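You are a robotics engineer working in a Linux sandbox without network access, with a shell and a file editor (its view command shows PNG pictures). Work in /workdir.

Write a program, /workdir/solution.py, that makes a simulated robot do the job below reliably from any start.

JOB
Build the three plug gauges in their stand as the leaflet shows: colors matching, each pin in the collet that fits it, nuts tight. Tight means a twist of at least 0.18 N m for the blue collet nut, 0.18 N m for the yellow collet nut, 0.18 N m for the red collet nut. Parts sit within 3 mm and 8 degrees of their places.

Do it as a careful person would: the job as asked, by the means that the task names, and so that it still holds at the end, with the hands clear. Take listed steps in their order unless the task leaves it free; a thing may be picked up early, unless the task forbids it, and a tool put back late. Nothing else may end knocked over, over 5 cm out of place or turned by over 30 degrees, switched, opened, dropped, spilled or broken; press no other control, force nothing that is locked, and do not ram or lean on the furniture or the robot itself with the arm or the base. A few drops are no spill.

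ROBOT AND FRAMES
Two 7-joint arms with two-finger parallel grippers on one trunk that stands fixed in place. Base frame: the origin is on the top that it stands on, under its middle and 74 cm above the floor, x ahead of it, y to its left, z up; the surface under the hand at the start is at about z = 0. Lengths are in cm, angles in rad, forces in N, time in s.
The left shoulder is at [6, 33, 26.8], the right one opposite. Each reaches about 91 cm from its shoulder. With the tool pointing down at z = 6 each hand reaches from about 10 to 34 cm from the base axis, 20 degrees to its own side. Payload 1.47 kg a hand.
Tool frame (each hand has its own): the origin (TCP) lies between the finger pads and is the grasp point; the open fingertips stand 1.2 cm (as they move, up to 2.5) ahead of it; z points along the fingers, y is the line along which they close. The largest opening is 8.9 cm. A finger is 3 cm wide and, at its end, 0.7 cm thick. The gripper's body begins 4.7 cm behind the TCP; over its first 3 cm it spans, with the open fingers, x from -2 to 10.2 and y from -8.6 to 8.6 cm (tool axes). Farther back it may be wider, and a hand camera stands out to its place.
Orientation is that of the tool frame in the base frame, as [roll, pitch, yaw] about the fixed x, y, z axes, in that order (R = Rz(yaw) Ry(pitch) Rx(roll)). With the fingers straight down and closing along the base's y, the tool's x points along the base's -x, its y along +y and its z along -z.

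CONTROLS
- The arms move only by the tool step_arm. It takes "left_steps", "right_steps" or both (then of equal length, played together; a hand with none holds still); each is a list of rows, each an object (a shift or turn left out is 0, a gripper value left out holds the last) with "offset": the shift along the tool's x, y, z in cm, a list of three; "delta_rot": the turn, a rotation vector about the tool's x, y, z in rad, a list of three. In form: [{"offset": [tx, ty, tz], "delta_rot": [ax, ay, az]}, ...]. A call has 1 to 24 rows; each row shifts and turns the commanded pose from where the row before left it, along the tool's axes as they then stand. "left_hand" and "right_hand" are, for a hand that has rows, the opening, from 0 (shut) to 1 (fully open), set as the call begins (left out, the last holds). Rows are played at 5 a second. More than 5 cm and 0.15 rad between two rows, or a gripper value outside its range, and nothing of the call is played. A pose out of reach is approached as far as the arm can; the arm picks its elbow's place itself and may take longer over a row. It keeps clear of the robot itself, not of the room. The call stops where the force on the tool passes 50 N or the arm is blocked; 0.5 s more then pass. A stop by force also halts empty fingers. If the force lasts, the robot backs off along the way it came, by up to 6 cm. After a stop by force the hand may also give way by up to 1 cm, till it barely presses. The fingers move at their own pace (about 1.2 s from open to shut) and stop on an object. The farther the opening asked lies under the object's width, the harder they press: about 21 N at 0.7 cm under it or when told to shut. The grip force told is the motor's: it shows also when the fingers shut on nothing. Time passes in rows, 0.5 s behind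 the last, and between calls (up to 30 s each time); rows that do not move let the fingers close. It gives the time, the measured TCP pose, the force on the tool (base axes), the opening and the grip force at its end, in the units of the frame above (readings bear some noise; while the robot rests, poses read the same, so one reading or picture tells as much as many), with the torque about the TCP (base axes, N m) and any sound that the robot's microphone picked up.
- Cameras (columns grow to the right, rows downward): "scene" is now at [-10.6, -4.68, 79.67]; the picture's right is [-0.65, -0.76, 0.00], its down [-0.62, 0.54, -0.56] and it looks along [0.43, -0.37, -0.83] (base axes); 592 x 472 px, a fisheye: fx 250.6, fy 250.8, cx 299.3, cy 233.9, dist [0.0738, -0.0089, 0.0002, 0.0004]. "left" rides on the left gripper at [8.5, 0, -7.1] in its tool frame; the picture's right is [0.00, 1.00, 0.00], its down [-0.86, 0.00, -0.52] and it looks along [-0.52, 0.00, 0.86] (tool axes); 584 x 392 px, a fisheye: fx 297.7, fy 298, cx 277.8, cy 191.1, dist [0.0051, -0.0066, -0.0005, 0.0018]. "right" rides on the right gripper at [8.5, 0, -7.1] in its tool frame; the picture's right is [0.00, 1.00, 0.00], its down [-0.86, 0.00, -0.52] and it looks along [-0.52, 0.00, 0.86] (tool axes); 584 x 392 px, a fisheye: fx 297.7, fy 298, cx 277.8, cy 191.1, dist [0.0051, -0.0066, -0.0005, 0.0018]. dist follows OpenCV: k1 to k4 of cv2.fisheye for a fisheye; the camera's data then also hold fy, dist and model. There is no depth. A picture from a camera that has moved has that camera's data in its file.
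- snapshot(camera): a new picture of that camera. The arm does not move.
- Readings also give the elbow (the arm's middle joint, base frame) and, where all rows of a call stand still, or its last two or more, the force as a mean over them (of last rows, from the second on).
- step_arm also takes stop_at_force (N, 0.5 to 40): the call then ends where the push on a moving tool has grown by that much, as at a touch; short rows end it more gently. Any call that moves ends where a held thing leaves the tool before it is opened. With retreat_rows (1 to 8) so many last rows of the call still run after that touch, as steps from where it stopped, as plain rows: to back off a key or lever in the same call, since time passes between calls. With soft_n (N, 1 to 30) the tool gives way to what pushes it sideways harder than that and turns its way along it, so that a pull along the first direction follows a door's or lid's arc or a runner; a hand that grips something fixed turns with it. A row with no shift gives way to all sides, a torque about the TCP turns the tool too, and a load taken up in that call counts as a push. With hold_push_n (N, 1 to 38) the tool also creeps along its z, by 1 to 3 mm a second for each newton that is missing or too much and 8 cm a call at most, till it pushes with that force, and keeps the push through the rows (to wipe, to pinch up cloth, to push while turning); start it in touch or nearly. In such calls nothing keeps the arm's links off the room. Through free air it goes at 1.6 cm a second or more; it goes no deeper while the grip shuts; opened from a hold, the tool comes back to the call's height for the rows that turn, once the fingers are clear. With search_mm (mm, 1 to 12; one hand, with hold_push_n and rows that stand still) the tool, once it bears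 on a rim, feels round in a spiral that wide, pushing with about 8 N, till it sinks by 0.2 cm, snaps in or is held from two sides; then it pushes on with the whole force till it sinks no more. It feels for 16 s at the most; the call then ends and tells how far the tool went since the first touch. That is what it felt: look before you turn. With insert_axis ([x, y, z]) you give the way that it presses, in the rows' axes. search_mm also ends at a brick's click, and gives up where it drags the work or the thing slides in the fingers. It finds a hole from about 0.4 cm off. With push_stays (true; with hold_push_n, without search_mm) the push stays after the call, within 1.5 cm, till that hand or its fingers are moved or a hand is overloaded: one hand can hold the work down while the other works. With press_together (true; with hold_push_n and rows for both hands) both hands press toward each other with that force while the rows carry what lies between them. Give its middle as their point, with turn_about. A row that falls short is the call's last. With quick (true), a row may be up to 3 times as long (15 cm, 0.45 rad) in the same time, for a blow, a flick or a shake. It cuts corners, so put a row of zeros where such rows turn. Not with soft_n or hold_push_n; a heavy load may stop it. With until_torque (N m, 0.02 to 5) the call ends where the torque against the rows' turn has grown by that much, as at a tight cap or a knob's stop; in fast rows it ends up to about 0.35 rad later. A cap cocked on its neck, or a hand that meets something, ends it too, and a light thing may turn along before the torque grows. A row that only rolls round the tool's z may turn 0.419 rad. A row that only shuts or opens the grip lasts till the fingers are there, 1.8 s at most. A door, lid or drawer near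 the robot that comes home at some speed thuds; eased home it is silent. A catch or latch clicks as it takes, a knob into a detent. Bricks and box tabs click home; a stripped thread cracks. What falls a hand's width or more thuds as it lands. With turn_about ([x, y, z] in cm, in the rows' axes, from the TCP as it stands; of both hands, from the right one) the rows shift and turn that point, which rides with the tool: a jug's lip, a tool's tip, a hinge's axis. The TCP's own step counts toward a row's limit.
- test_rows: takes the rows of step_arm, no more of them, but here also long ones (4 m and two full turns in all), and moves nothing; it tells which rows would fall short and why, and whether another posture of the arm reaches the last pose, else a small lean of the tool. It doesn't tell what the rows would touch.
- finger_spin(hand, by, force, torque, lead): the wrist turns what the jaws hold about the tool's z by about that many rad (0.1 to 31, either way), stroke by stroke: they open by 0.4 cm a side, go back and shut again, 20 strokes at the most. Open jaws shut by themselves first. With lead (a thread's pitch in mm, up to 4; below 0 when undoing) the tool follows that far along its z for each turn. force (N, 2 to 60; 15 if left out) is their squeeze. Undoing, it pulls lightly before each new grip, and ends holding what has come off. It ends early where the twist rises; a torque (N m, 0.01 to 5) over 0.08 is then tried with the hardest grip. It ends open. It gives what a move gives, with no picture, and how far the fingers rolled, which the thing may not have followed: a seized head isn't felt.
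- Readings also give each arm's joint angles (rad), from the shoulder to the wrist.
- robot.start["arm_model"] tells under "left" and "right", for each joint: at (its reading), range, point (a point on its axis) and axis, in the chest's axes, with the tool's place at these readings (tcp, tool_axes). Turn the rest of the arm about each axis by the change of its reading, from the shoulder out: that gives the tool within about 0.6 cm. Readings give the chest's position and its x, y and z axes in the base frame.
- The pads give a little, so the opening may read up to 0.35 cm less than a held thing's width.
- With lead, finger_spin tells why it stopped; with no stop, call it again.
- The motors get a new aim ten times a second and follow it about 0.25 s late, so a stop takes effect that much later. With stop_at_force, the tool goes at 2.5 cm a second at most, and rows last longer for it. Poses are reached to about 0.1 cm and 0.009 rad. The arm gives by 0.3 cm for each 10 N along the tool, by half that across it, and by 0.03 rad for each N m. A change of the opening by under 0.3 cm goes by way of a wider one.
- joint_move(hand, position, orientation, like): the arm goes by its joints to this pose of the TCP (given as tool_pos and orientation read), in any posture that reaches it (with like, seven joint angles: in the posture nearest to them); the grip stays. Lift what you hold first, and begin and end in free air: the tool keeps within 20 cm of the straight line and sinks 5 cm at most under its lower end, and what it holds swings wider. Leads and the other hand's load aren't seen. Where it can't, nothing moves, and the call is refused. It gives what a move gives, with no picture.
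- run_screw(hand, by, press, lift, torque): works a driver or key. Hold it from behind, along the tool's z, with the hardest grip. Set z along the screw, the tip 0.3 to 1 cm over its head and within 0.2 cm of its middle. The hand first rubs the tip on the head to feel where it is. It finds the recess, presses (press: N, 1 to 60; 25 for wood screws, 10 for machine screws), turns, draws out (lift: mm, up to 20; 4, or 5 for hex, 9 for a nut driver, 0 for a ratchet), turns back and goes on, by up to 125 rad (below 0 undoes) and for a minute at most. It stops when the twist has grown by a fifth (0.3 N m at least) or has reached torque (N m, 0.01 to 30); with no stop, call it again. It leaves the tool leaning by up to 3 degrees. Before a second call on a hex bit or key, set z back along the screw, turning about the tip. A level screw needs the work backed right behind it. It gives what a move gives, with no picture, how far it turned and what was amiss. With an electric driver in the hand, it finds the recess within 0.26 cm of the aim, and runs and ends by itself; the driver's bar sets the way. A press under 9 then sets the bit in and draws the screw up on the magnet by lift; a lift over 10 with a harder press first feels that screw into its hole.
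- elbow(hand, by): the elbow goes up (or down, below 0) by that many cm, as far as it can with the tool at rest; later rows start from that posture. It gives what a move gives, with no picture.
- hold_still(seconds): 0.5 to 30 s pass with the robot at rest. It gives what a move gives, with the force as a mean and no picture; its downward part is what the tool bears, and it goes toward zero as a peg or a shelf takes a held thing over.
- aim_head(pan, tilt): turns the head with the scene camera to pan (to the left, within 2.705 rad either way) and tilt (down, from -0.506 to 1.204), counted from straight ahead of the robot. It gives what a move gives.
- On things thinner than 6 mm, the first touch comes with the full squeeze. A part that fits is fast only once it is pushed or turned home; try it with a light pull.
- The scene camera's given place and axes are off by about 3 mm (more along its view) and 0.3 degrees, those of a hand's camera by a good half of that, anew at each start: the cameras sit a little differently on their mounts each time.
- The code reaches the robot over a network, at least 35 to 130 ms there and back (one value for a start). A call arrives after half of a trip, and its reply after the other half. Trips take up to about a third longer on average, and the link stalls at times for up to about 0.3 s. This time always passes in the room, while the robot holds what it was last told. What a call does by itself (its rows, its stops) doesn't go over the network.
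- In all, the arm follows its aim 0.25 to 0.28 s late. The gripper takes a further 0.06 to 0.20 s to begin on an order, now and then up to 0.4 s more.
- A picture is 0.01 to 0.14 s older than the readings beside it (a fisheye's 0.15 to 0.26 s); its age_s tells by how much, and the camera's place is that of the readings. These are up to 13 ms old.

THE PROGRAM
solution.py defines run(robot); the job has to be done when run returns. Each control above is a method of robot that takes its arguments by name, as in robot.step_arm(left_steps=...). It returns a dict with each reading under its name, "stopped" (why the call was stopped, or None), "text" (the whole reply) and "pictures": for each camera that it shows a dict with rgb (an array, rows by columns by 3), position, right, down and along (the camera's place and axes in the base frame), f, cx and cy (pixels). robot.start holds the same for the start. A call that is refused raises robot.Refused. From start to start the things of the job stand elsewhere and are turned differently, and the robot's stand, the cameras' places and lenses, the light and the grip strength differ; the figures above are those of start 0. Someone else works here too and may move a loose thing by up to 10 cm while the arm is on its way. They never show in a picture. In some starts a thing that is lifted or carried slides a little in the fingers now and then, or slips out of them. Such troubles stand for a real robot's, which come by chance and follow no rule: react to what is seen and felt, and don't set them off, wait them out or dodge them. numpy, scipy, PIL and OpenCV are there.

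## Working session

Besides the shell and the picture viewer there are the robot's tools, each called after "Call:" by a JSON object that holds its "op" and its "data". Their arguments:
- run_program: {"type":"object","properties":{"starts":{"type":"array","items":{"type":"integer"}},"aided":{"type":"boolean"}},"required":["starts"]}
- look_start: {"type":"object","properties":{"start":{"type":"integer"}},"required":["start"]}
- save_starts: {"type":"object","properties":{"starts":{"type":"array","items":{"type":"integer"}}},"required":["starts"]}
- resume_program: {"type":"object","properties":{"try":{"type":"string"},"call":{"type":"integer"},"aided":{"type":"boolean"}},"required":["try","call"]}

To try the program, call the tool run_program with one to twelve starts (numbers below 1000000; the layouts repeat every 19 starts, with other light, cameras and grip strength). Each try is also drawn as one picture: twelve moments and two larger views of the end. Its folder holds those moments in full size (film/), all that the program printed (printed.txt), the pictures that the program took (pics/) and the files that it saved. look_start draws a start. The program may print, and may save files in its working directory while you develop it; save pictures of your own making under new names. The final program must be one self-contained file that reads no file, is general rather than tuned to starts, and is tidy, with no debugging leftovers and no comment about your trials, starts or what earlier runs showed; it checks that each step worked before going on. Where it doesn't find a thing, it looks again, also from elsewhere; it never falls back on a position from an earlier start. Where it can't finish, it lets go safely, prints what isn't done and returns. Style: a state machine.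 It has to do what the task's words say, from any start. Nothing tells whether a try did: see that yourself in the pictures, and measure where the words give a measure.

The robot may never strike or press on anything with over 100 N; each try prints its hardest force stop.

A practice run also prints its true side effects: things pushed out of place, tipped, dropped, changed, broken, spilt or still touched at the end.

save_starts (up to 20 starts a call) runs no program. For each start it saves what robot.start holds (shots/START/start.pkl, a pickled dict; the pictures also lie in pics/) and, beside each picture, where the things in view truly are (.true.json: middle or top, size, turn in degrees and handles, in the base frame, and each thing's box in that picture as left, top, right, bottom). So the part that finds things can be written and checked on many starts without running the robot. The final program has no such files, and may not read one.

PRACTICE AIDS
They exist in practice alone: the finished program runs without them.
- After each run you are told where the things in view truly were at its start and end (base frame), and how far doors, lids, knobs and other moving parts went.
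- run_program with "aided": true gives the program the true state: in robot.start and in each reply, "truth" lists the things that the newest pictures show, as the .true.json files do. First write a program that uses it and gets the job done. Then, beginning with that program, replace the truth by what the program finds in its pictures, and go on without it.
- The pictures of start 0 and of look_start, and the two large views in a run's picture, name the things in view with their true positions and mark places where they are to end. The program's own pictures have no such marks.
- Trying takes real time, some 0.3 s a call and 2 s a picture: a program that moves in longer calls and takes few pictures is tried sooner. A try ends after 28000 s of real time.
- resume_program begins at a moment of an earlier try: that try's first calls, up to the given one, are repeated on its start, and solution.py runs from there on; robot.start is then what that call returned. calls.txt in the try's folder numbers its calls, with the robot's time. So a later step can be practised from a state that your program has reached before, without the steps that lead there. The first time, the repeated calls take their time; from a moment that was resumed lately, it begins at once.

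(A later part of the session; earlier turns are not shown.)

```bash
cd /workdir && cat src/30_arm* src/35_sight*
```

```text
# ----------------------------------------------------------------------------
# The arms
# ----------------------------------------------------------------------------

class Trouble(Exception):
    """A step did not work; the state machine decides how to go on."""


class Link:
    """The robot's controls, with the newest readings kept."""

    def __init__(self, robot):
        self.robot, self.readings = robot, robot.start

    def __call__(self, control, **arguments):
        try:
            reply = getattr(self.robot, control)(**arguments)
        except self.robot.Refused as refusal:
            raise Trouble(f"{control} was refused: {refusal}") from None
        if "left_tool_pos" in reply:
            self.readings = reply
        return reply


def fingertips(opening):
    """How far the fingertips stand ahead of the TCP."""
    return np.sqrt(5.5 ** 2 - (opening / 2 - 0.9) ** 2) - 2.99


def hand_boxes(opening):
    """The room that the gripper takes in its tool frame, fingers first, as rows of x0, x1, y0, y1, z0, z1."""
    half, tip = opening / 2, fingertips(opening)
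    finger = [(1.5, 0.0, 0.8, tip - 1.2, tip), (1.5, 0.0, 1.4, tip - 3.2, tip - 1.2),
              (1.7, 0.0, 2.8, tip - 4.4, tip - 3.2), (1.9, 0.0, 4.2, tip - 7.6, tip - 4.4)]
    boxes = [[-x, x, *sorted((side * (half + y0), side * (half + y1))), z0, z1]
             for side in (-1, 1) for x, y0, y1, z0, z1 in finger]
    span = max(half + 4.2, 5.6)
    return np.array(boxes + [[-2.0, 2.0, -span, span, -11.0, -4.7], [0.0, 10.2, -4.6, 4.6, -11.0, -4.7],
                             [-4.0, 4.0, -5.2, 5.2, -19.0, -7.7], [-6.0, 6.0, -6.0, 6.0, -30.0, -19.0]])


class Arm:
    """One arm with its gripper and its camera."""

    def __init__(self, link, name):
        self.link, self.name = link, name
        model = link.robot.start["arm_model"][name]
        self.base = np.array(model["point"][0][:2], float)
        self.side = np.sign(self.base[1])
        self.wrist_sense = -np.sign(np.dot(model["axis"][6], model["tool_axes"][2]))
        self.mount = self.pose.inverse() @ View(link.robot.start["pictures"][name]).pose

    def reading(self, what):
        return self.link.readings[f"{self.name}_{what}"]

    @property
    def pose(self):
        axes = Rotation.from_euler("xyz", self.reading("orientation")).as_matrix()
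        return Pose(self.reading("tool_pos"), axes)

    @property
    def opening(self):
        return float(self.reading("opening"))

    def polar(self, point):
        """Distance and bearing of a point from this arm's base."""
        x, y = point[:2] - self.base
        return np.hypot(x, y), np.arctan2(y, x)

    def limbs(self, pose):
        """The arm at a tool pose with its elbow up: the elbow, the wrist, the forearm's roll, the hand's twist."""
        shoulder, axis = np.r_[self.base, SHOULDER], pose.R[:, 2]
        flange = pose.apply([0, 0, -WRIST])
        offset = unit((flange - shoulder) * [1, 1, 0])
        for _ in range(3):
            wrist = flange - WRIST_OFFSET * offset
            reach, line = np.linalg.norm(wrist - shoulder), unit(wrist - shoulder)
            along, hinge = (UPPER_ARM ** 2 - FOREARM ** 2 + reach ** 2) / (2 * reach), unit([line[1], -line[0], 0])
            elbow = shoulder + along * line + np.sqrt(max(UPPER_ARM ** 2 - along ** 2, 0)) * np.cross(hinge, line)
            forearm = unit(wrist - elbow - 0.22 * np.cross(hinge, wrist - elbow))
            offset = unit(forearm - axis * (forearm @ axis))
        roll = np.arccos(np.clip(np.cross(axis, offset) @ hinge, -1, 1))
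        return elbow, wrist, roll, np.arctan2(offset @ pose.R[:, 1], offset @ pose.R[:, 0])

    def strain(self, pose):
        """How awkward a pose is for the arm: 0 is easy, inf out of the question."""
        reach = np.linalg.norm(pose.apply([0, 0, -WRIST]) - [*self.base, SHOULDER])
        if not 16 < reach < 73:
            return np.inf
        roll, twist = np.abs(self.limbs(pose)[2:])
        if roll > 1.9 or twist > 2.7:
            return np.inf
        return max(25 - reach, 0) / 3 + max(reach - 58, 0) / 5 + 3 * max(twist - 2.2, 0) + 3 * max(roll - 1.2, 0)

    def forearm_gap(self, pose, points):
        """How far the forearm stays from these points, its own base aside."""
        elbow, wrist = self.limbs(pose)[:2]
        points = points[(points[:, 2] > wrist[2] - 8) & (np.linalg.norm(points[:, :2] - self.base, axis=1) > 8)]
        along = np.clip((points - wrist) @ (elbow - wrist) / FOREARM ** 2, 0, 1)
        return np.linalg.norm(points - wrist - np.outer(along, elbow - wrist), axis=1).min(initial=np.inf) - 5.0

    def stance(self, radius, outward, z, swivel, lean=0.0):
        """A tool pose given about the base, mirrored for the two arms."""
        bearing = self.side * outward
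        x, y = self.base + radius * np.array([np.cos(bearing), np.sin(bearing)])
        return tool_down(x, y, z, bearing + self.side * swivel, lean)

    def sweep(self, start, goal, nearest=22, step=8.0):
        """Poses from start to goal that pass in front of the base and stay within the wrist's range."""
        (r0, a0), (r1, a1) = self.polar(start.p), self.polar(goal.p)
        twist = self.limbs(start)[3]
        if np.allclose(start.p[:2], self.pose.p[:2]) and start.angle_to(self.pose) < 0.01:
            joint = self.wrist_sense * self.reading("joint angles")[6]
            twist = joint + wrap(twist - joint)
        spin = a1 - a0 + self.limbs(goal)[3] - twist
        spin += wrap(goal.yaw - start.yaw - spin)
        lean0, lean1 = turn(z=-start.yaw) @ start.R, turn(z=-goal.yaw) @ goal.R
        span = np.clip(abs(a1 - a0), 1e-3, 3.0)
        count = int(np.clip(max(span / 0.25, abs(spin) / 0.8, np.linalg.norm(goal.p - start.p) / step), 1, 12))
        poses = []
        for share in np.arange(1, count) / count:
            radius = np.sin(span) / (np.sin(span * (1 - share)) / r0 + np.sin(span * share) / r1)
            radius, bearing = max(radius, nearest), a0 + (a1 - a0) * share
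            x, y = self.base + radius * np.array([np.cos(bearing), np.sin(bearing)])
            lean = lean0 @ turn(*rotvec(lean0.T @ lean1) * share)
            poses.append(Pose([x, y, start.p[2] + (goal.p[2] - start.p[2]) * share],
                              turn(z=start.yaw + spin * share) @ lean))
        return poses + [goal]

    def rows(self, goals, stride, twist=0.14):
        rows, start = [], self.pose
        for goal in goals:
            shift, spin = goal.p - start.p, rotvec(start.R.T @ goal.R)
            count = int(max(1, np.ceil(np.linalg.norm(shift) / stride), np.ceil(np.linalg.norm(spin) / twist)))
            for k in range(count):
                offset = (start.R @ turn(*spin * k / count)).T @ shift / count
                rows.append({"offset": offset.tolist(), "delta_rot": (spin / count).tolist()})
            start = goal
        return rows

    def reaches(self, goals):
        """Whether the arm can follow these poses, as far as one test goes."""
        rows = self.rows(goals, 400, 4)[:24]
        count = np.sum(np.cumsum([np.linalg.norm(row["delta_rot"]) for row in rows]) < 12.4)
        reply = self.link("test_rows", **{f"{self.name}_steps": rows[:count]})
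        return "every row is in reach" in reply["text"]

    def play(self, rows, opening=None, **options):
        """Plays rows; returns why they were stopped, if they were."""
        if opening is not None:
            options[f"{self.name}_hand"] = float(np.clip(opening / MAX_OPENING, 0, 1))
        for first in range(0, len(rows), 24):
            stopped = self.link("step_arm", **{f"{self.name}_steps": rows[first:first + 24]}, **options)["stopped"]
            if stopped:
                return stopped
        return None

    def move(self, goals, stride=3.2, rest=0, **options):
        stopped = self.play(self.rows(goals, stride) + [STILL] * rest, **options)
        if stopped or np.linalg.norm(self.pose.p - goals[-1].p) > 1.5 or self.pose.angle_to(goals[-1]) > 0.08:
            raise Trouble(f"the {self.name} arm did not get there ({stopped or 'out of reach'})")

    def settle(self, goal, tolerance=0.07):
        """Corrects in small steps till the tool stands at goal."""
        for _ in range(5):
            if np.linalg.norm((goal.p - self.pose.p) * [1, 1, 0.4]) < tolerance and self.pose.angle_to(goal) < 0.012:
                break
            self.move([goal], stride=0.6, rest=1)

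    def shift(self, offset, stride=1.0, **options):
        """A straight move along the base's axes; returns why it was stopped, if it was."""
        return self.play(self.rows([self.pose.shifted(*offset)], stride), **options)

    def grip(self, opening):
        self.play([STILL] * 3, opening=opening)
        for _ in range(4):
            before = self.opening
            self.play([STILL])
            if abs(self.opening - before) < 0.06:
                break

    def straighten(self):
        """Brings the elbow up over the shoulder, with the tool where it is."""
        if np.abs(np.subtract(self.reading("joint angles"), REST_POSTURE)[:3]).max() > 0.6:
            with contextlib.suppress(Trouble):
                self.link("joint_move", hand=self.name, position=self.reading("tool_pos"),
                          orientation=self.reading("orientation"), like=REST_POSTURE)

    def look(self):
        """A picture from the resting hand, with its fingers marked as hiding things."""
        self.play([STILL] * 2)
        picture = self.link("snapshot", camera=self.name)["pictures"][self.name]
        view = View(picture, self.pose @ self.mount)
        view.tool = self.pose
        fingers = hand_boxes(self.opening)[:FINGER_BOXES + 1] + [-0.1, 0.1, -0.03, 0.03, -0.1, 0.1]
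        view.blockers = [(view.tool, [box(*limits) for limits in fingers])]
        return view


# ----------------------------------------------------------------------------
# Reading pictures: colours against the table top, footprints and parts
# ----------------------------------------------------------------------------

def lattice(x0, x1, y0, y1, step):
    x, y = np.meshgrid(np.arange(x0, x1 + 1e-6, step), np.arange(y0, y1 + 1e-6, step), indexing="ij")
    return np.stack([x, y, np.zeros_like(x)], axis=-1)


def around(reach):
    """Level shifts of up to this reach."""
    return lattice(-reach, reach, -reach, reach, reach / 5).reshape(-1, 3)


CELL = 0.4
CELLS = lattice(-16, 76, -88, 88, CELL)


class Sight:
    """What a picture shows pixel by pixel: the tints of the parts, and what is not bare table."""

    def __init__(self, view):
        self.view = view
        smooth = cv2.GaussianBlur(view.rgb, (0, 0), 0.6)
        pixels = view.project(lattice(0, 50, -55, 55, 1.5).reshape(-1, 3))
        pixels = pixels[view.inside(pixels)]
        if len(pixels) < 50:
            pixels = view.centre + lattice(-150, 150, -150, 50, 10)[..., :2].reshape(-1, 2)
        sample = view.sample(smooth, pixels) + 1
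        sample = sample[sample[:, 1] >= 0.6 * np.percentile(sample[:, 1], 75)]
        table = np.median(sample[:, 1]) * np.median(sample / sample[:, 1:2], axis=0)
        level = np.log(smooth / table.astype(np.float32) + 0.06)
        red, blue, light = level[..., 0] - level[..., 1], level[..., 2] - level[..., 1], level[..., 1]
        strange = np.maximum.reduce([blue - red / 2, np.abs(red) / 2, -blue / 4]) + np.maximum(-light - 0.6, 0)
        self.strange = ndimage.grey_closing(np.clip((strange - 0.01) / 0.05, 0, 1), 3)
        shares = {"red": np.minimum(red, 0.6 + 2 * blue) / 0.6, "yellow": np.minimum(-blue, 0.8 - red) / 0.5,
                  "blue": np.minimum(blue - red - 0.15, 2 * blue - 0.2) / 0.45}
        self.tints = {name: np.clip(2 * share - 0.5, 0, 1) for name, share in shares.items()}
        other = ndimage.grey_dilation(np.maximum.reduce([light < -1.1, *self.tints.values()]), 5)
        self.tints["steel"] = self.strange * (1 - other)

    def afresh(self):
        """A copy from which things can be struck."""
        sight = copy.copy(self)
        sight.tints = {name: image.copy() for name, image in self.tints.items()}
        return sight

    def view_of(self, part):
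        """The picture in which a loose part's outline is best found: for steel, one without highlights."""
        view = copy.copy(self.view)
        if part.tint == "steel":
            view.rgb = np.dstack([ndimage.grey_opening(view.rgb.mean(axis=2), 7), 40 * self.strange]).astype(np.float32)
        return view

    def at(self, image, points, outside=0.0):
        """The values of one of these images at points in space."""
        pixels = self.view.project(points)
        return np.where(self.view.inside(pixels), self.view.sample(image, pixels), outside)

    def strike(self, tints, solids, pose):
        """Takes a thing that is accounted for out of the pictures of these tints."""
        mask = np.zeros(self.strange.shape, np.uint8)
        for solid in solids:
            points = pose.apply(np.vstack([solid.corners, points_along(solid.starts, solid.ends, 3.0)[0]]))
            points = points[unit(self.view.pose.local(points))[:, 2] > 0.3]
            if len(points) > 2:
                cv2.fillConvexPoly(mask, cv2.convexHull(np.round(self.view.project(points)).astype(np.int32)), 1)
        free = 1 - cv2.dilate(mask, np.ones((5, 5), np.uint8))
        for tint in tints:
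            self.tints[tint] *= free

    def match(self, part, pose, shifts):
        """For a part at each shift: how well its tint fills its outline and no more, and how much is in sight."""
        view, eye = self.view, pose.local(self.view.pose.p)
        middle = pose.apply(part.middle)
        moves = view.project(middle + shifts[:, None]) - view.project(middle)
        shares = []
        for shape, margin in ((part.paint, -0.3), (part.coarse, 0.35)):
            points, outward, _ = shape.edges(eye)
            pixels = view.project(pose.apply(points + margin * outward)) + moves
            inside, tinted = view.inside(pixels), view.sample(self.tints[part.tint], pixels)
            told = np.minimum(1 - view.sample(self.strange, pixels) + tinted, 1)
            shares.append((np.mean(inside * tinted, axis=1), np.mean(inside * told, axis=1)))
        (within, seen), (beyond, seen_beyond) = shares
        return within / np.maximum(seen, 0.75) - beyond / np.maximum(seen_beyond, 0.75), seen


def rate(sights, part, pose, shifts):
    """The shift at which a part fits all the pictures best: its score (to 1), its share in sight, its pose."""
    middle = pose.apply(part.middle)
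    sights = [sight for sight in sights if sight.view.inside(sight.view.project(middle), -20)]
    if not sights:
        return 0.0, 0.0, pose
    scores, seen = np.transpose([sight.match(part, pose, shifts) for sight in sights], (1, 0, 2))
    weights = seen ** 2 / [[np.linalg.norm(sight.view.pose.p - middle)] for sight in sights] + 1e-9
    score = np.average(scores, axis=0, weights=weights)
    best = np.argmax(score - 0.01 * np.linalg.norm(shifts, axis=1))
    return score[best], seen[:, best].max(), pose.shifted(*shifts[best])


def chart(sights, z):
    """A map at a height: 0 where some picture shows bare table through it, 1 where none does, 0.5 if unseen."""
    least = np.min([sight.at(sight.strange, CELLS + [0, 0, z], np.inf) for sight in sights], axis=0)
    return np.where(np.isinf(least), 0.5, least).astype(np.float32)


def find_rectangles(cells, solid, yaws, count=1):
    """Where the foot of a solid stands out best in a map: scores and poses."""
    low, high = solid.corners.min(axis=0), solid.corners.max(axis=0)
    half = np.ceil((np.linalg.norm(solid.corners[:, :2], axis=1).max() + 1.5) / CELL) * CELL
    window = lattice(-half, half, -half, half, CELL)
    scores = []
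    for yaw in yaws:
        local = upright(0, 0, 0, yaw).local(window)
        beyond = np.maximum(low - local, local - high)[..., :2].max(axis=-1)
        inner = np.clip(0.5 - beyond / CELL, 0, 1)
        rim = np.clip(0.5 - (beyond - 1.2) / CELL, 0, 1) - inner
        scores.append(cv2.filter2D(cells, -1, (inner / inner.sum() - rim / rim.sum()).astype(np.float32)))
    score, turns, found = np.max(scores, axis=0), np.argmax(scores, axis=0), []
    for _ in range(count):
        cell = np.unravel_index(score.argmax(), score.shape)
        found.append((score[cell], upright(*CELLS[cell], yaws[turns[cell]])))
        score[np.linalg.norm(CELLS - CELLS[cell], axis=-1) < half / 2] = 0
    return found


def fit_on_table(views, shape, pose, reaches=(6, 4, 3, 2)):
    """Slides and turns a shape till it fits the pictures: its pose and the fit."""
    def moved(x):
        return pose.nudged([x[0], x[1], 0, 0, 0, x[2]])

    fit = Fit(lambda x: [(view, view.pose, shape, moved(x)) for view in views], [0.5, 0.5, 0.05], reaches)
    return moved(fit.x), fit


def fit_part(views, part, pose, freedom, reach=5):
    """Shifts and turns a part about its middle, in the ways that are free, till it fits: its pose and the support."""
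    def moved(x):
        return (pose @ Pose(part.middle)).nudged(x * freedom) @ Pose(-part.middle)

    fit = Fit(lambda x: [(view, view.pose, part.shape, moved(x)) for view in views],
              [0.3, 0.3, 0.1, 0.03, 0.03, 0.15], (reach, min(reach, 4), 3, 2, 2))
    return moved(fit.x), fit.support
```

```bash
cd /workdir && cat src/40_bench*
```

```text
# ----------------------------------------------------------------------------
# What is known of the table and the things on it
# ----------------------------------------------------------------------------

class Bench:
    """The places of all things, kept up to date from pictures."""

    def __init__(self, bases):
        self.parts = [part for step in zip(*map(gauge_parts, BORES)) for part in step]
        self.robot = [(Pose(), HEAD_POST)] + [(upright(*base), ARM_BASE) for base in bases]
        self.stand = self.block = self.leaflet = self.top = None
        self.sockets = {}  # colour: y on the stand
        self.holes = {}    # colour of a pin that is in the block: x of its hole
        self.clutter = np.zeros((0, 3))
        self.surfaces = {}

    def socket(self, colour, z=0.0):
        return self.stand @ Pose([0, self.sockets[colour], z])

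    def gauge(self, colour):
        """The parts of one gauge, in the order in which they go in."""
        return [part for part in self.parts if part.colour == colour]

    def in_block(self, part):
        return part.name == "pin" and (self.block is None or part.colour in self.holes)

    def loose(self):
        """The parts that stand or lie about."""
        return [part for part in self.parts if part.pose and not (part.seated or part.held or self.in_block(part))]

    def furniture(self):
        """All that isn't a part, as poses with solids."""
        things = [(self.stand, STAND.body), (self.block, [BLOCK]), (self.leaflet, [LEAFLET])]
        return self.robot + [(pose, solids) for pose, solids in things if pose is not None]

    def under(self, points, things, margin):
        """Which places on the table lie under or beside these things."""
        return np.any([solid.distance(pose.local(points * [1, 1, 0] + [0, 0, 0.1])) < margin
                       for pose, solids in things for solid in solids[-1:] + solids[:1]], axis=0)

    def footing(self, points, perched=False):
        """The points straight under these: on the table, the block, the stand's plate or, if perched, its sockets."""
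        points = points * [1, 1, 0]
        for pose, solid, z in ((self.stand, PLATE, LEVELS[3 if perched else 1]), (self.block, BLOCK, LEVELS[2])):
            if pose is not None:
                points[..., 2] += z * self.under(points, [(pose, [solid])], 0.0)
        return points

    def obstacles(self, without=()):
        """Points on everything that a hand could hit."""
        clouds = [self.clutter]
        for pose, solids in self.furniture():
            for solid in solids:
                if solid not in self.surfaces:
                    self.surfaces[solid] = solid.surface(0.6 if solid.corners[:, 2].max() < 12 else 1.2)
                clouds.append(pose.apply(self.surfaces[solid]))
        clouds += [part.pose.apply(part.points) for part in self.parts
                   if part.pose is not None and not part.held and part not in without]
        return np.vstack(clouds)

    def built(self, parts):
        """Points on these parts as they will stand in the gauges."""
        return np.vstack([np.zeros((0, 3))] + [self.socket(part.colour, part.seat).apply(part.points) for part in parts])

    def free_spots(self, part, count):
        """Open places on the table, near a part and near its socket, each with its cost."""
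        places = CELLS[::5, ::5][ndimage.binary_erosion(self.top, iterations=25)[::5, ::5]]
        things = np.vstack([self.obstacles(without=[part]), self.built(self.parts)])
        room = spatial.cKDTree(things[:, :2]).query(places[:, :2])[0]
        way = sum(np.linalg.norm(places - point, axis=1) for point in (part.pose.p, self.socket(part.colour).p))
        costs = np.maximum(11 - room, 0) + np.maximum(22 - places[:, 0], 0) / 3 + way / 15
        spots = []
        for index in np.argsort(costs)[:np.sum(room > 5)]:
            if len(spots) < count and all(np.linalg.norm(places[index] - spot) > 8 for _, spot in spots):
                spots.append((costs[index], places[index]))
        return spots

    # ---- from the pictures of a survey

    def map_table(self, sights):
        """Finds the table top and all that stands on it; returns the parts that the pictures show."""
        ground = chart(sights, 0.0)
        patches, count = ndimage.label(ndimage.binary_opening(ground < 0.3, np.ones((7, 7))))
        if not count:
            return []
        bare = patches == 1 + np.argmax(np.bincount(patches.ravel())[1:])
        hull = cv2.convexHull(cv2.findNonZero(bare.astype(np.uint8)))
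        self.top = cv2.fillConvexPoly(np.zeros(bare.shape, np.uint8), hull, 1) > 0
        facing = np.radians(np.arange(-44, 45, 2))
        if self.stand is None and not self.find_stand(sights, facing):
            return []
        score, pose = find_rectangles(np.where(self.top, ground, np.float32(0.5)), LEAFLET, facing)[0]
        self.leaflet = pose if score > 0.33 else self.leaflet
        shown = [self.gauge(colour)[2] for colour in self.holes] if self.find_block(sights) else []
        shown += self.find_parts(sights)
        self.find_clutter(sights, ground)
        return shown

    def find_stand(self, sights, yaws):
        """Finds the stand, and which socket has which colour; tells whether it did."""
        score, pose = find_rectangles(chart(sights, 1.2) * self.top, PLATE, yaws)[0]
        if score < 0.6:
            return False
        pose, _ = fit_on_table([sight.view for sight in sights], STAND, pose)
        patch = SWATCH.corners.mean(axis=0) + lattice(-0.3, 0.3, -0.6, 0.6, 0.3)
        shown = {(colour, y): max(sight.at(sight.tints[colour], pose.apply(patch + [0, y, 0])).mean() for sight in sights)
                 for colour in BORES for y in SOCKETS}
        order = max(itertools.permutations(SOCKETS), key=lambda order: sum(shown[pair] for pair in zip(BORES, order)))
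        if sorted(shown[pair] for pair in zip(BORES, order))[1] > 0.3:
            self.stand, self.sockets = pose, dict(zip(BORES, order))
        return self.stand is not None

    def find_clutter(self, sights, ground):
        """The wall behind the table and whatever else stands on it: points through which no picture shows the top."""
        known = self.under(CELLS, self.furniture(), 3.0) | (CELLS[..., 0] < 8)
        known |= ~ndimage.binary_erosion(self.top, iterations=5)
        for part in self.parts:
            if part.pose is not None:
                for end in part.pose.apply([[0, 0, 0], part.middle, 2 * part.middle]):
                    known |= np.linalg.norm(CELLS - end * [1, 1, 0], axis=-1) < 3.5
        feet = ndimage.binary_opening((ground > 0.55) & ~known, np.ones((5, 5)))
        near = ndimage.binary_dilation(feet, iterations=14) & self.top & ~known
        self.clutter = lattice(-88, 88, 0, 60, 2.0).reshape(-1, 3)[:, [2, 0, 1]] + [CELLS[self.top, 0].max() - 2.5, 0, 0]
        for z in (1.0, 3.5, 6.0, 9.0):
            filled = ndimage.binary_dilation(ndimage.binary_opening((chart(sights, z) > 0.5) & near), iterations=3)
            self.clutter = np.vstack([self.clutter, CELLS[::3, ::3][filled[::3, ::3]] + [0, 0, z + 1]])

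    # ---- from any pictures

    def find_block(self, sights):
        """Finds the pin block again, and which pin is in which hole; tells whether it is in sight."""
        views = [sight.view for sight in sights]
        guesses = [] if self.block is None else [self.block]
        if not guesses or self.fit_block(views, self.block, self.holes)[0] < 0.6:
            cells = np.where(self.top, chart(sights, 2.6), np.float32(0))
            found = find_rectangles(cells, BLOCK, np.radians(np.arange(-180, 0, 4)), 3)
            guesses += [pose for score, pose in found if score > 0.5]
        if not guesses:
            return False
        support, pose = max((self.fit_block(views, guess, {}) for guess in guesses), key=lambda fit: fit[0])
        if support < 0.45:
            return False
        if self.block is None:
            self.holes = dict(zip(BORES, HOLES))
        elif np.cos(pose.yaw - self.block.yaw) < 0:
            pose = pose @ upright(0, 0, 0, np.pi)
        orders = [dict(zip(self.holes, order)) for order in itertools.permutations(self.holes.values())]
        fits = [self.fit_block(views, pose, holes, (2, 2)) for holes in orders]
        best = int(np.argmax([fit[0] for fit in fits]))
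        self.block, self.holes = fits[best][1], orders[best]
        for colour, x in self.holes.items():
            self.gauge(colour)[2].pose = self.block @ Pose([x, 0, HOLE_FLOOR])
        return True

    @staticmethod
    def fit_block(views, pose, holes, reaches=(9, 6, 4, 2, 2)):
        """The best fit of the block in any one of the views: its support and the pose."""
        fits = [fit_on_table([view], block_shape(holes), pose, reaches=reaches) for view in views
                if view.inside(view.project(pose.apply([0, 0, 2.6])))]
        return max(((fit.support * min(fit.seen / 0.8, 1), pose) for pose, fit in fits),
                   key=lambda fit: fit[0], default=(0.0, pose))

    def screened(self, view, shown):
        """The view with the furniture and all parts but those shown marked as hiding things."""
        view = copy.copy(view)
        view.blockers = view.blockers + [(part.pose, part.shape.solids) for part in self.parts
                                         if part.pose is not None and part not in shown]
        if shown:
            view.blockers += self.furniture()
        return view

    def in_gauge(self, part, views):
        """The height of a part's foot if the pictures show it standing in or on its gauge, else None."""
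        seat, views = self.socket(part.colour, part.seat), [self.screened(view, [part]) for view in views]
        fit = best_fit(lambda x: [(view, view.pose, part.shape, seat.shifted(*x)) for view in views], [0.05, 0.05, 2.0],
                       [[0, 0, z] for z in np.arange(-0.45, part.mouth - part.seat + 0.3, 0.45)], (3, 2, 2))
        there = fit.support > 0.55 and fit.seen > 0.2 and np.abs(fit.x[:2]).max() < 0.3
        return part.seat + fit.x[2] if there else None

    def refine(self, sight, part):
        """Sets a part's place on its level from the outline in one picture; returns the fit's support."""
        view = self.screened(sight.view_of(part), [part])
        turning = bool(part.sides) or not standing(part.pose)
        yaws = (0.0, -0.35, 0.35) if part.sides and standing(part.pose) else (0.0,)
        fits = [fit_part([view], part, part.pose @ upright(0, 0, 0, yaw), [1, 1, 0, 0, 0, turning], reach)
                for yaw in yaws for reach in (2, 5)]
        part.pose, support = max(fits, key=lambda fit: fit[1])
        return support

    def identify(self, sights, part):
        """Settles from close pictures how a part rests about where it was seen; tells whether it is there."""
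        places = part.pose.apply(part.middle) + around(1.5)
        spot = np.unique(np.vstack([self.footing(places), self.footing(places, True)]), axis=0)
        sights = self.unexplained(sights, [other for other in self.parts if other is not part and other.pose])
        views = [self.screened(sight.view_of(part), [part]) for sight in sights]

        def rated(poses, bias=0.0):
            fits = [fit_part(views, part, pose, 1) for pose in poses]
            return [(support + rate(sights, part, pose, around(0.1))[0] + bias, pose) for pose, support in fits]

        guesses = self.guesses(sights, part, spot, part.rests())
        found = rated(pose for rank, (score, pose) in enumerate(guesses) if rank < 6 or score > guesses[0][0] - 0.05)
        for _, pose in best_first(found)[:2]:
            found += rated(part.propped(pose), -0.15 / len(views))
        score, pose = best_first(found + [(0, None)])[0]
        if score > 1.15:
            part.pose, part.doubtful = part.levelled(pose), False
        return score > 1.15

    def unexplained(self, sights, parts):
        """The sights with the furniture and these parts struck from them."""
        sights = [sight.afresh() for sight in sights]
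        for sight in sights:
            for pose, solids in self.furniture() + sight.view.blockers:
                sight.strike(sight.tints if solids == [LEAFLET] else ["steel"], solids, pose)
            for colour in BORES:
                sight.strike([colour], [SWATCH], self.socket(colour))
            for part in parts:
                sight.strike({part.tint, "steel"}, part.shape.solids, part.pose)
        return sights

    def find_parts(self, sights):
        """Confirms the loose parts, and finds anew those that have left their places; returns all that are shown."""
        shown = [part for part in self.parts if part.seated or part.held]
        boxed = [part for part in self.parts if self.in_block(part)]
        sights = self.unexplained(sights, shown + [part for part in boxed if part.pose is not None])

        def accept(part, pose):
            part.pose = pose
            shown.append(part)
            for sight in sights:
                sight.strike({part.tint, "steel"}, part.shape.solids, pose)

        lost = []
        for part in sorted(self.parts, key=lambda part: -len(part.points)):
            if part not in shown + boxed:
                score, seen, pose = (0, 1, None) if part.pose is None else rate(sights, part, part.pose, around(1.0))
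                if score > 0.6:
                    accept(part, pose)
                elif seen > 0.7:
                    lost.append(part)
        for fallen, tint in itertools.product((False, True), (*BORES, "steel")):
            while wanted := [part for part in lost if part.tint == tint and (fallen or not part.doubtful)]:
                found = [(score - 0.3 * part.ruled_out(pose), pose, part)
                         for spot, part in itertools.product(self.spots(sights, tint), wanted)
                         for score, pose in self.guesses(sights, part, spot, part.rests() if fallen else [np.eye(3)])[:1]]
                score, pose, part = best_first(found + [(0, None, None)])[0]
                if score < (0.55 if fallen else 0.72):
                    break
                part.doubtful |= fallen
                accept(part, pose)
                lost.remove(part)
        for part in lost:
            part.doubtful = True
        return shown

    def spots(self, sights, tint):
        """The patches of the table, the stand and the block over which the pictures agree on a tint."""
        spots = []
        for perched in (False, True):
            floors = self.footing(CELLS, perched)
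            points = floors + [0, 0, 0.5 if tint == "steel" else 1.1]
            tinted = sum(sight.at(sight.tints[tint], points) for sight in sights)
            bare = sum(1 - sight.at(sight.strange, points, 1.0) for sight in sights)
            within = floors[..., 2] == LEVELS[3] if perched else ndimage.binary_erosion(self.top, iterations=7)
            patches, count = ndimage.label(ndimage.binary_dilation((tinted > bare + 0.5) & within))
            spots += [floors[patches == k] for k in range(1, count + 1) if 14 <= np.sum(patches == k) <= 500]
        return spots

    @staticmethod
    def guesses(sights, part, spot, rests):
        """How well a part fits a spot in each of these rests, the best first: score and pose."""
        middle, found = spot[len(spot) // 2], []
        for axes in rests:
            score, _, pose = rate(sights, part, part.resting(axes, middle), spot - middle)
            if score > 0.35:
                score, _, pose = rate(sights, part, pose, around(0.6))
                found.append((score, pose))
        return best_first(found)
```

```bash
cd /workdir && cat src/50_plan*
```

```text
# ----------------------------------------------------------------------------
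# Planning: how to hold a part, with which arm, and along which way
# ----------------------------------------------------------------------------

Way = collections.namedtuple("Way", "cost arm pose tool opening targets")
PAD = lattice(-2.2, 2.2, -2.4, 1.0, 0.1).reshape(-1, 3)[:, [0, 2, 1]]  # on and beside a pad, from the middle of its tip


def lean_cost(lean):
    return abs(lean) * (2 + 4 * abs(lean)) + 12 * max(-0.5 - lean, 0)


STYLES = sorted((lean_cost(lean) + abs(aside) + aside ** 2 + 2 * (SLACK - slack), lean, aside, slack)
                for lean in (0.0, -0.25, 0.25, -0.5, 0.5, 0.75, 1.0) for aside in (0, -1, 1, -2.2, 2.2)
                for slack in (SLACK, 0.8))


def lowest(pose, boxes):
    """The height of the lowest corner of boxes that ride on a pose."""
    return pose.p[2] + np.minimum(boxes[:, 0::2] * pose.R[2], boxes[:, 1::2] * pose.R[2]).sum(axis=1).min()


def clearance(points, poses, boxes, floor=0.0):
    """The least gap from boxes that ride on the poses to the points, up to ROOMY; 0 if they meet the floor."""
    low, high = boxes[:, 0::2], boxes[:, 1::2]
    least = ROOMY
    for pose in poses:
        bottom = lowest(pose, boxes)
        if bottom < floor + 0.03 or least == 0:
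            return 0.0
        local = pose.local(points[points[:, 2] > max(bottom - least, floor + 0.05)])
        local = local[np.all((local > low.min(axis=0) - least) & (local < high.max(axis=0) + least), axis=1), None]
        gaps = np.maximum(np.maximum(low - local, local - high), 0)
        least = np.sqrt(np.sum(gaps * gaps, axis=2).min(initial=least ** 2))
    return least


def densely(path):
    """The poses of a path with others close together between them."""
    for start, goal in zip(path, path[1:]):
        step = np.r_[goal.p - start.p, rotvec(goal.R @ start.R.T)]
        for share in spaced(np.linalg.norm(step[:3]) + 10 * np.linalg.norm(step[3:]), 2.0):
            yield start.nudged(step * share)


def descent(goal, height):
    """Poses on the way straight down to goal, close enough together to test it."""
    return [goal.shifted(z=height * (1 - share)) for share in spaced(height, 3.0)[1:]]


def effort(arm, part, tool, opening, obstacles, floor=0.0):
    """What it costs an arm to come down to a pose from above; inf if it can't."""
    cost = arm.strain(tool) + arm.strain(tool.shifted(z=10)) / 2 + 0.3 * abs(np.sin(tool.yaw))
    if np.isinf(cost):
        return cost
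    gap = min(clearance(obstacles, densely([tool, tool.shifted(z=14)]), hand_boxes(opening), floor),
              arm.forearm_gap(tool, obstacles))
    tried = sum(np.linalg.norm((tool.p - other.p)[:2]) < 3 and tool.angle_to(other) < 0.6 for other in part.tried)
    return cost + 2 / gap - 2 / ROOMY + 6 * tried if gap > 0.25 else np.inf


def grips(part, pose, lean, aside):
    """The tool poses with this lean whose pads bear well on a part and clear its floor, each with its cost."""
    if standing(pose):
        yaws = pose.yaw + np.linspace(0, 2 * np.pi, part.sides or 24, endpoint=False)
    else:
        yaws = heading(pose) + np.arange(4) * np.pi / 2
    for yaw in yaws:
        axes = tool_down(0, 0, 0, yaw, lean).R
        axis = pose.R[:, 2] @ axes
        on_pad = PAD[:, None] + (np.linspace(*part.zone, 25)[:, None] - part.pinch) * axis
        contact = np.ptp(part.zone) * np.mean((np.abs(on_pad[..., 0]) < 1.42) & (on_pad[..., 2] < -0.05), axis=1)
        tips = pose.apply([0, 0, part.pinch]) + axes[:, 1] * axis[1] * (part.middle[2] - part.pinch) - PAD @ axes.T
        costs = 6 * np.maximum(0.8 - contact, 0) + np.linalg.norm(PAD - [aside, 0, -1], axis=1) + 3 * abs(axis[1])
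        costs[(contact < 0.3) | (tips[:, 2] - 1.5 * abs(axes[2, 0]) < part.floor(pose) + 0.1)] = np.inf
        tool = Pose(tips[costs.argmin()], axes)
        if np.isfinite(costs.min()):
            yield costs.min(), tool @ Pose([0, 0, -fingertips(part.width(pose.inverse() @ tool))])


def deepest(bench, part, hold):
    """How low a held part's foot goes before the fingers meet its gauge; None if it doesn't get in."""
    seat, boxes = bench.socket(part.colour), hand_boxes(part.width(hold))[:FINGER_BOXES]
    below = [other for other in bench.gauge(part.colour) if other.seated]
    points = np.vstack([bench.built(below), seat.apply(column(4.0, 1.2, 3.8).surface(0.4))])
    for z in np.arange(part.seat, part.mouth - 0.5, 0.1):
        if clearance(points, densely([seat.at_height(z) @ hold, seat.at_height(part.mouth) @ hold]), boxes) > 0.1:
            return z
    return None


def seatings(bench, arm, part, hold):
    """The poses in which a part held so can go into its gauge, the best first, each with its cost."""
    depth = None if abs(hold.lean) > 1.7 else deepest(bench, part, hold)
    if depth is None:
        return []
    obstacles = bench.obstacles(without=[other for other in bench.gauge(part.colour) if other.seated] + [part])
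    everything, body, found = bench.obstacles(without=[part]), hand_boxes(part.width(hold))[FINGER_BOXES:], []
    for yaw in np.linspace(0, 2 * np.pi, part.sides or 24, endpoint=False):
        target = bench.socket(part.colour, depth) @ upright(0, 0, 0, yaw)
        cost = effort(arm, part, target @ hold, part.width(hold) + SLACK, obstacles)
        if np.isfinite(cost) and clearance(everything, [target.at_height(part.seat) @ hold], body) > 0.25:
            found.append((cost + lean_cost(hold.lean), target))
    return cheapest_first(found)


def resting_leans(part, hold):
    """The tool's leans at which a part held so can be put down or tipped on its side, each with its cost."""
    lying = np.pi / 2 - part.slope
    for tilt, cost, play in ((0.0, 8 * (part.name == "pin"), 0), (lying, 2, 0.55), (-lying, 2, 0.55), (np.pi, 30, 0)):
        level = wrap(hold.lean + tilt)
        lean = np.clip(level, -0.6, 1.15)
        if abs(level - lean) <= play:
            yield lean, cost + lean_cost(lean) + 15 * abs(level - lean)


def set_downs(bench, arm, part, hold):
    """The poses in which a part held so can be put on an open place of the table, the best first."""
    obstacles, opening, found = bench.obstacles(without=[part]), part.width(hold) + SLACK, []
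    for (far, spot), (lean, rest) in itertools.product(bench.free_spots(part, 6), resting_leans(part, hold)):
        for yaw in np.linspace(0, 2 * np.pi, 12, endpoint=False):
            target = part.resting(tool_down(0, 0, 0, yaw, lean).R @ hold.R.T, spot)
            drop = max(0.15 - lowest(target @ hold, hand_boxes(part.width(hold))), 0)
            target = target.shifted(z=drop)
            cost = effort(arm, part, target @ hold, min(opening, MAX_OPENING), obstacles)
            if np.isfinite(cost) and drop < 1.0:
                found.append((cost + far + rest + 5 * drop, target))
    return [target for _, target in cheapest_first(found)]


def ways(bench, arms, part, pose, obstacles, due=True, styles=STYLES):
    """The ways to take a part, about the best first. One with no targets only serves to put it down elsewhere."""
    waiting, seats = [], {}
    for least, lean, aside, slack in styles:
        waiting = cheapest_first(waiting)
        while waiting and waiting[0].cost < least + 1:
            yield waiting.pop(0)
        for aspect, arm in itertools.product(part.aspects(pose), arms):
            for cost, tool in grips(part, aspect, lean, aside):
                hold = aspect.inverse() @ tool
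                opening = min(part.width(hold) + slack, MAX_OPENING)
                cost += least + effort(arm, part, tool, opening, obstacles, part.floor(pose))
                cost += np.linalg.norm(tool.p - arm.pose.p) / 80 + tool.angle_to(arm.pose) / 20
                if np.isinf(cost):
                    continue
                key = (arm, *np.round([hold.lean, hold.p[2], part.width(hold)], 1))
                if key not in seats:
                    seats[key] = seatings(bench, arm, part, hold)[:4] if due else []
                if seats[key]:
                    waiting.append(Way(cost + seats[key][0][0], arm, aspect, tool, opening, [t for _, t in seats[key]]))
                rest = min((rest for _, rest in resting_leans(part, hold)), default=40)
                waiting.append(Way(cost + rest + 20 * due, arm, aspect, tool, opening, []))
    yield from cheapest_first(waiting)


def course(arm, start, goal, nearest=22, straight=True, step=8.0):
    """Poses from start to goal, with a leaning hand brought upright for the way if so asked."""
    first, last = (tool_down(*pose.p, pose.yaw) if straight and abs(pose.lean) > 0.55 else pose
                   for pose in (start, goal))
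    return [start] + [first] * (first is not start) + arm.sweep(first, last, nearest, step) + [goal] * (last is not goal)


def raised(path, boxes, obstacles, margin, floor):
    """A path with its poses lifted as far as it takes to keep a margin from all things; None if that doesn't help."""
    lifts = []
    for leg in zip(path, path[1:]):
        poses = list(densely(leg))
        lifts.append(next((z for z in np.arange(0, 26, 1.0)
                           if min(lowest(pose, boxes) for pose in poses) + z > floor
                           and clearance(obstacles, [pose.shifted(z=z) for pose in poses], boxes) >= margin), None))
        if lifts[-1] is None:
            return None
    lifts = np.maximum(lifts[:1] + lifts, lifts + lifts[-1:])
    lifts = np.minimum(np.maximum.accumulate(lifts), np.maximum.accumulate(lifts[::-1])[::-1])
    return [pose.shifted(z=lift) for pose, lift in zip(path, lifts)]


def route(arm, goal, boxes, obstacles, laden, then=()):
    """A free way to goal that the arm can follow, and on through the poses `then`; None if there is none."""
    start = arm.pose
    end = goal.at_height(min(goal.p[2], start.p[2])) if laden else goal
    leaning = max(abs(start.lean), abs(goal.lean)) > 0.55
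    for height, nearest in ((0, 22), (0, 30), (20, 22), (30, 26)):
        first, last = (pose.at_height(max(pose.p[2], height)) for pose in (start, end))
        for straight in (True, False)[:1 + leaning]:
            path = course(arm, first, last, nearest, straight, 4.0 if laden else 8.0)
            path = raised(path, boxes, obstacles, 1.4, LIFT - 0.4) or raised(path, boxes, obstacles, 0.4, LIFT - 0.4)
            if path and arm.reaches(path + [goal, *then]):
                return path + [goal]
    return None
```

```bash
cd /workdir && sed -n 1,270p src/60_job.py
```

```text
# ----------------------------------------------------------------------------
# The job, as a state machine: each state returns the next one
# ----------------------------------------------------------------------------

class Job:
    def __init__(self, robot):
        self.link = Link(robot)
        self.arms = [Arm(self.link, name) for name in ("left", "right")]
        self.bench = Bench([arm.base for arm in self.arms])
        self.calibrated = False
        self.hemmed = []    # parts that are to be moved before the gauges rise beside them
        self.tight = set()
        self.setbacks = 0
        self.arm = None     # the arm at work
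        self.part = None    # the part that it works on
        self.hold = None    # the tool's pose in that part's frame
        self.target = None  # the part's frame where it is to go

    def run(self):
        state = self.survey
        while state:
            try:
                state = state()
            except (Trouble, ValueError, LookupError, ArithmeticError) as trouble:
                print(f"{state.__name__}{f' ({self.part})' if self.part else ''}: {trouble}")
                self.setbacks += 1
                state = self.recover if self.setbacks < 4 * PATIENCE else self.finish
        self.report()

    # ---- moving and looking

    @property
    def laden(self):
        return self.part is not None and self.part.held

    def route(self, arm, goal, opening=None, then=()):
        """A free way for a hand with what it holds."""
        boxes = hand_boxes(max(arm.opening, opening or 0))
        if self.laden and arm is self.arm:
            points = self.hold.local(self.part.corners)
            boxes = np.vstack([boxes, np.column_stack([points.min(axis=0), points.max(axis=0)]).ravel()])
        return route(arm, goal, boxes, self.bench.obstacles(), self.laden and arm is self.arm, then)

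    def travel(self, arm, goal, opening=None, then=()):
        """Goes to goal if there is a free way, and tells whether there was."""
        path = self.route(arm, goal, opening, then)
        if path:
            arm.move(path, stride=2.5 if self.laden else 3.2, opening=opening)
        return bool(path)

    def park(self, arm):
        rest = arm.stance(27, 0.4, 36, 1.1, 0.45)
        if np.linalg.norm(arm.pose.p - rest.p) > 3 and (self.bench.stand is None or not self.travel(arm, rest)):
            high = arm.pose.at_height(max(arm.pose.p[2], 34))
            arm.move(course(arm, high, rest))
        arm.straighten()

    def use(self, arm):
        """Makes room for an arm to work."""
        for other in self.arms:
            if other is not arm:
                self.park(other)
        self.arm = arm

    def look_around(self, place):
        """Pictures of a place from up to three sides."""
        obstacles, stops = self.bench.obstacles(), {}
        for arm in self.arms:
            tools = [(far, tool_down(*place[:2], max(place[2] + 10, 17) + far, yaw) @ Pose([5 + 1.4 * far, 0, 0]))
                     for far in (0, 5) for yaw in np.linspace(0, 2 * np.pi, 12, endpoint=False)]
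            stops[arm] = cheapest_first((effort(arm, self.part, tool, 6.0, obstacles) + far, tool) for far, tool in tools)
        views = []
        for arm in sorted(self.arms, key=lambda arm: sum(min(cost, 10) for cost, _ in stops[arm])):
            for cost, tool in stops[arm]:
                if len(views) < 3 and cost < 10 and all(tool.angle_to(view.tool) > 1.5 for view in views):
                    self.use(arm)
                    if self.travel(arm, tool, 6.0):
                        views.append(arm.look())
            if len(views) > 1:
                break
        return [Sight(view) for view in views]

    def stand_over(self, z, opening, stroke=0.0):
        """Brings a hand that can turn back by stroke over the part's gauge; returns its pose at this height."""
        bench, part = self.bench, self.part
        obstacles, spot = bench.obstacles(without=bench.gauge(part.colour)), bench.socket(part.colour).p
        options = []
        for arm, yaw in itertools.product(self.arms, np.linspace(0, 2 * np.pi, 24, endpoint=False)):
            tools = [tool_down(*spot[:2], z, yaw - stroke * share) for share in spaced(stroke, 0.45)]
            cost = max(effort(arm, part, tool, opening, obstacles) for tool in tools)
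            if cost < 15:
                options.append((cost + (tools[0].angle_to(arm.pose) / 3 if arm is self.arm else 1.5), arm, tools))
        for _, arm, tools in cheapest_first(options)[:12]:
            self.use(arm)
            if self.travel(arm, tools[0].shifted(z=5), opening, tools):
                return tools[0]
        raise Trouble("no arm can get over it")

    def toil(self, part, gone=(), built=()):
        """How hard it would be to lift a part, with some parts gone from their places and some built in."""
        obstacles = np.vstack([self.bench.obstacles(without=[part, *gone]), self.bench.built(built)])
        return next(ways(self.bench, self.arms, part, part.pose, obstacles, due=False), [np.inf])[0]

    # ---- states: finding things

    def survey(self):
        """Looks over the whole table, from more places as long as something is missing."""
        bench = self.bench
        self.part = None
        for arm in sorted(self.arms, key=lambda arm: -arm.side * arm.pose.p[1]):
            self.park(arm)
        self.link("aim_head", pan=0, tilt=1.2)
        self.link("hold_still", seconds=0.5)
        views = [View(self.link("snapshot", camera="scene")["pictures"]["scene"])] + [arm.look() for arm in self.arms]
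        for stance in ((31, -0.8, 36, 0.8, 0.4), (42, -0.45, 36, 1.6, 0.4), (26, -1.25, 36, 1.0, 0.45),
                       (27, 1.2, 36, 1.2, 0.45)):
            for arm in self.arms:
                path = arm.sweep(arm.pose, arm.stance(*stance))
                if arm.reaches(path):
                    arm.move(path, opening=MAX_OPENING)
                    views.append(arm.look())
                    self.park(arm)
            shown = bench.map_table([Sight(view) for view in views])
            if all(part in shown and part.setbacks < 2 or part.seated for part in bench.parts):
                break
        if bench.stand is None:
            print("The stand is not to be seen.")
            return self.finish
        return self.choose if self.calibrated else self.calibrate

    def calibrate(self):
        """Finds how each hand's camera sits on its mount, from pictures of the stand from all sides."""
        bench = self.bench
        for arm in sorted(self.arms, key=lambda arm: -arm.polar(bench.stand.p)[0]):
            self.use(arm)
            bearing, views = arm.polar(bench.stand.p)[1], []
            for swivel, z in ((0.9, 20), (2.3, 14), (3.9, 20), (5.3, 14)):
                if self.travel(arm, tool_down(*bench.stand.p[:2], z, bearing + arm.side * swivel)):
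                    views.append(bench.screened(arm.look(), []))
            if len(views) < 2:
                continue

            def arrange(x):
                stand = bench.stand.nudged([x[0], x[1], 0, 0, 0, x[2]])
                return [(view, view.tool @ arm.mount.nudged(x[3:]), STAND, stand) for view in views]

            fit = Fit(arrange, [1, 1, 0.05] + [0.2] * 3 + [0.004] * 3, (8, 6, 5, 4, 3, 2, 2))
            if fit.support < 0.6:
                bench.stand = None
                raise Trouble("the stand does not fit its pictures")
            bench.stand, arm.mount = arrange(fit.x)[0][3], arm.mount.nudged(fit.x[3:])
        self.calibrated = True
        for part in bench.loose():
            step = bench.parts.index(part)
            if self.toil(part, bench.parts[:step], bench.parts[:step]) > max(14, self.toil(part) + 3):
                self.hemmed.append(part)
        return self.choose

    def choose(self):
        """Takes up the next step of the leaflet that is still to do."""
        bench = self.bench
        self.hemmed = [part for part in self.hemmed if part.setbacks < 3]
        for part in self.hemmed + bench.parts:
            gauge = bench.gauge(part.colour)
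            ready = part in self.hemmed or all(earlier.seated for earlier in gauge[:gauge.index(part)])
            if ready and part.setbacks < PATIENCE:
                self.part = part
                if not part.seated:
                    return self.examine if part.pose is None or part.doubtful else self.approach
                if part.name == "nut" and part not in self.tight:
                    return self.tighten
        self.part = None
        return self.finish

    def examine(self):
        """Looks from close by at a part that may have fallen; if it is missing, wherever it could be."""
        bench, part = self.bench, self.part
        if bench.in_block(part):
            raise Trouble("the pin block is not to be seen")
        socket = bench.socket(part.colour, part.seat)
        leads = part.leads + [socket.p] + list(lattice(14, 46, -54, 54, 27).reshape(-1, 3))
        for _ in range(len(leads) + 3):
            if part.pose is None and not leads:
                break
            place = leads.pop(0) if part.pose is None else part.pose.apply(part.middle)
            sights = self.look_around(place)
            if sights and part not in self.hemmed and np.linalg.norm((place - socket.p)[:2]) < 4:
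                z = bench.in_gauge(part, [sight.view for sight in sights])
                if z is not None:
                    part.pose, part.doubtful = socket.at_height(z), False
                    part.seated = part.name == "nut" and z < part.seat + 0.3
                    return self.choose if part.name == "nut" else self.press if z < part.mouth - 0.5 else self.approach
            if sights:
                bench.find_parts(sights)
            if part.pose is not None and np.linalg.norm((part.pose.apply(part.middle) - place)[:2]) < 6:
                if sights and bench.identify(sights, part):
                    return self.approach
                part.vain.append(part.pose.apply(part.middle))
                part.pose = None
        part.setbacks += PATIENCE // 3
        raise Trouble("it is nowhere to be seen")

    # ---- states: taking a part

    def plan(self):
        """Picks the arm and the grip for the part, and goes to hover over it; tells whether there is a way."""
        bench, part, failed = self.bench, self.part, []
        for way in ways(bench, self.arms, part, part.pose, bench.obstacles(without=[part]), part not in self.hemmed):
            if len(failed) > 60 or any(way.arm is other.arm and way.tool.angle_to(other.tool) < 0.2
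                                       and bool(way.targets) >= bool(other.targets) for other in failed):
                continue
            self.use(way.arm)
            hold, hover = way.pose.inverse() @ way.tool, way.tool.shifted(z=12)
            path = self.route(way.arm, hover, way.opening, descent(way.tool, 12))
            onward = [course(way.arm, hover, target.at_height(part.mouth + 2) @ hold, step=20) + [target @ hold]
                      for target in way.targets]
            if path and (not onward or any(way.arm.reaches(path + [way.tool] + poses) for poses in onward)):
                part.pose, self.hold = way.pose, hold
                way.arm.move(path, opening=way.opening)
                return True
            failed.append(way if path else way._replace(targets=[]))
        return False

    def make_room(self):
        """For a part that no arm can take: has a loose part beside it moved first, if that helps."""
        part = self.part
        gaps = {other: np.linalg.norm(other.pose.p - part.pose.p) for other in self.bench.loose()}
        near = [other for other, gap in gaps.items() if other is not part and gap < 15 and other.setbacks < 2]
        if part in self.hemmed:
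            self.hemmed.remove(part)
        elif near and self.toil(part, near) < self.toil(part):
            self.hemmed.append(min(near, key=lambda other: (self.toil(part, [other]), gaps[other])))
        else:
            raise Trouble("no arm can take it")
        part.setbacks += 1
        return self.choose

    def locate(self):
        """Looks at the part from the working hand; it, or anything else, may have been moved."""
        bench, part = self.bench, self.part
        sight = Sight(self.arm.look())
        shown = bench.find_parts([sight])
        if bench.in_block(part):
            if not bench.find_block([sight]):
                raise Trouble("the pin block is not where it was")
        elif bench.refine(sight, part) < (0.45 if part in shown else 0.7):
            raise Trouble("it is not where it was")

    def over_top(self, gap):
        """The tool's pose for the grip, lifted till the fingertips are this far over the part."""
        pick = self.part.pose @ self.hold
        top = self.part.pose.apply(self.part.corners)[:, 2].max()
        return pick.shifted(z=top + gap - lowest(pick, hand_boxes(self.arm.opening)))

    def approach(self):
        """Comes down over the part with a look from high and one from low, and starts anew if it has moved."""
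        part = self.part
        for _ in range(6):
            if not self.plan():
                return self.make_room
            planned = part.pose
            for last in (False, True):
                self.locate()
                if part.doubtful:
                    part.setbacks += 1
                    return self.choose
                pick, things = part.pose @ self.hold, self.bench.obstacles(without=[part])
                free = clearance(things, densely([pick, self.arm.pose]), hand_boxes(self.arm.opening), -1.0) > 0.05
```

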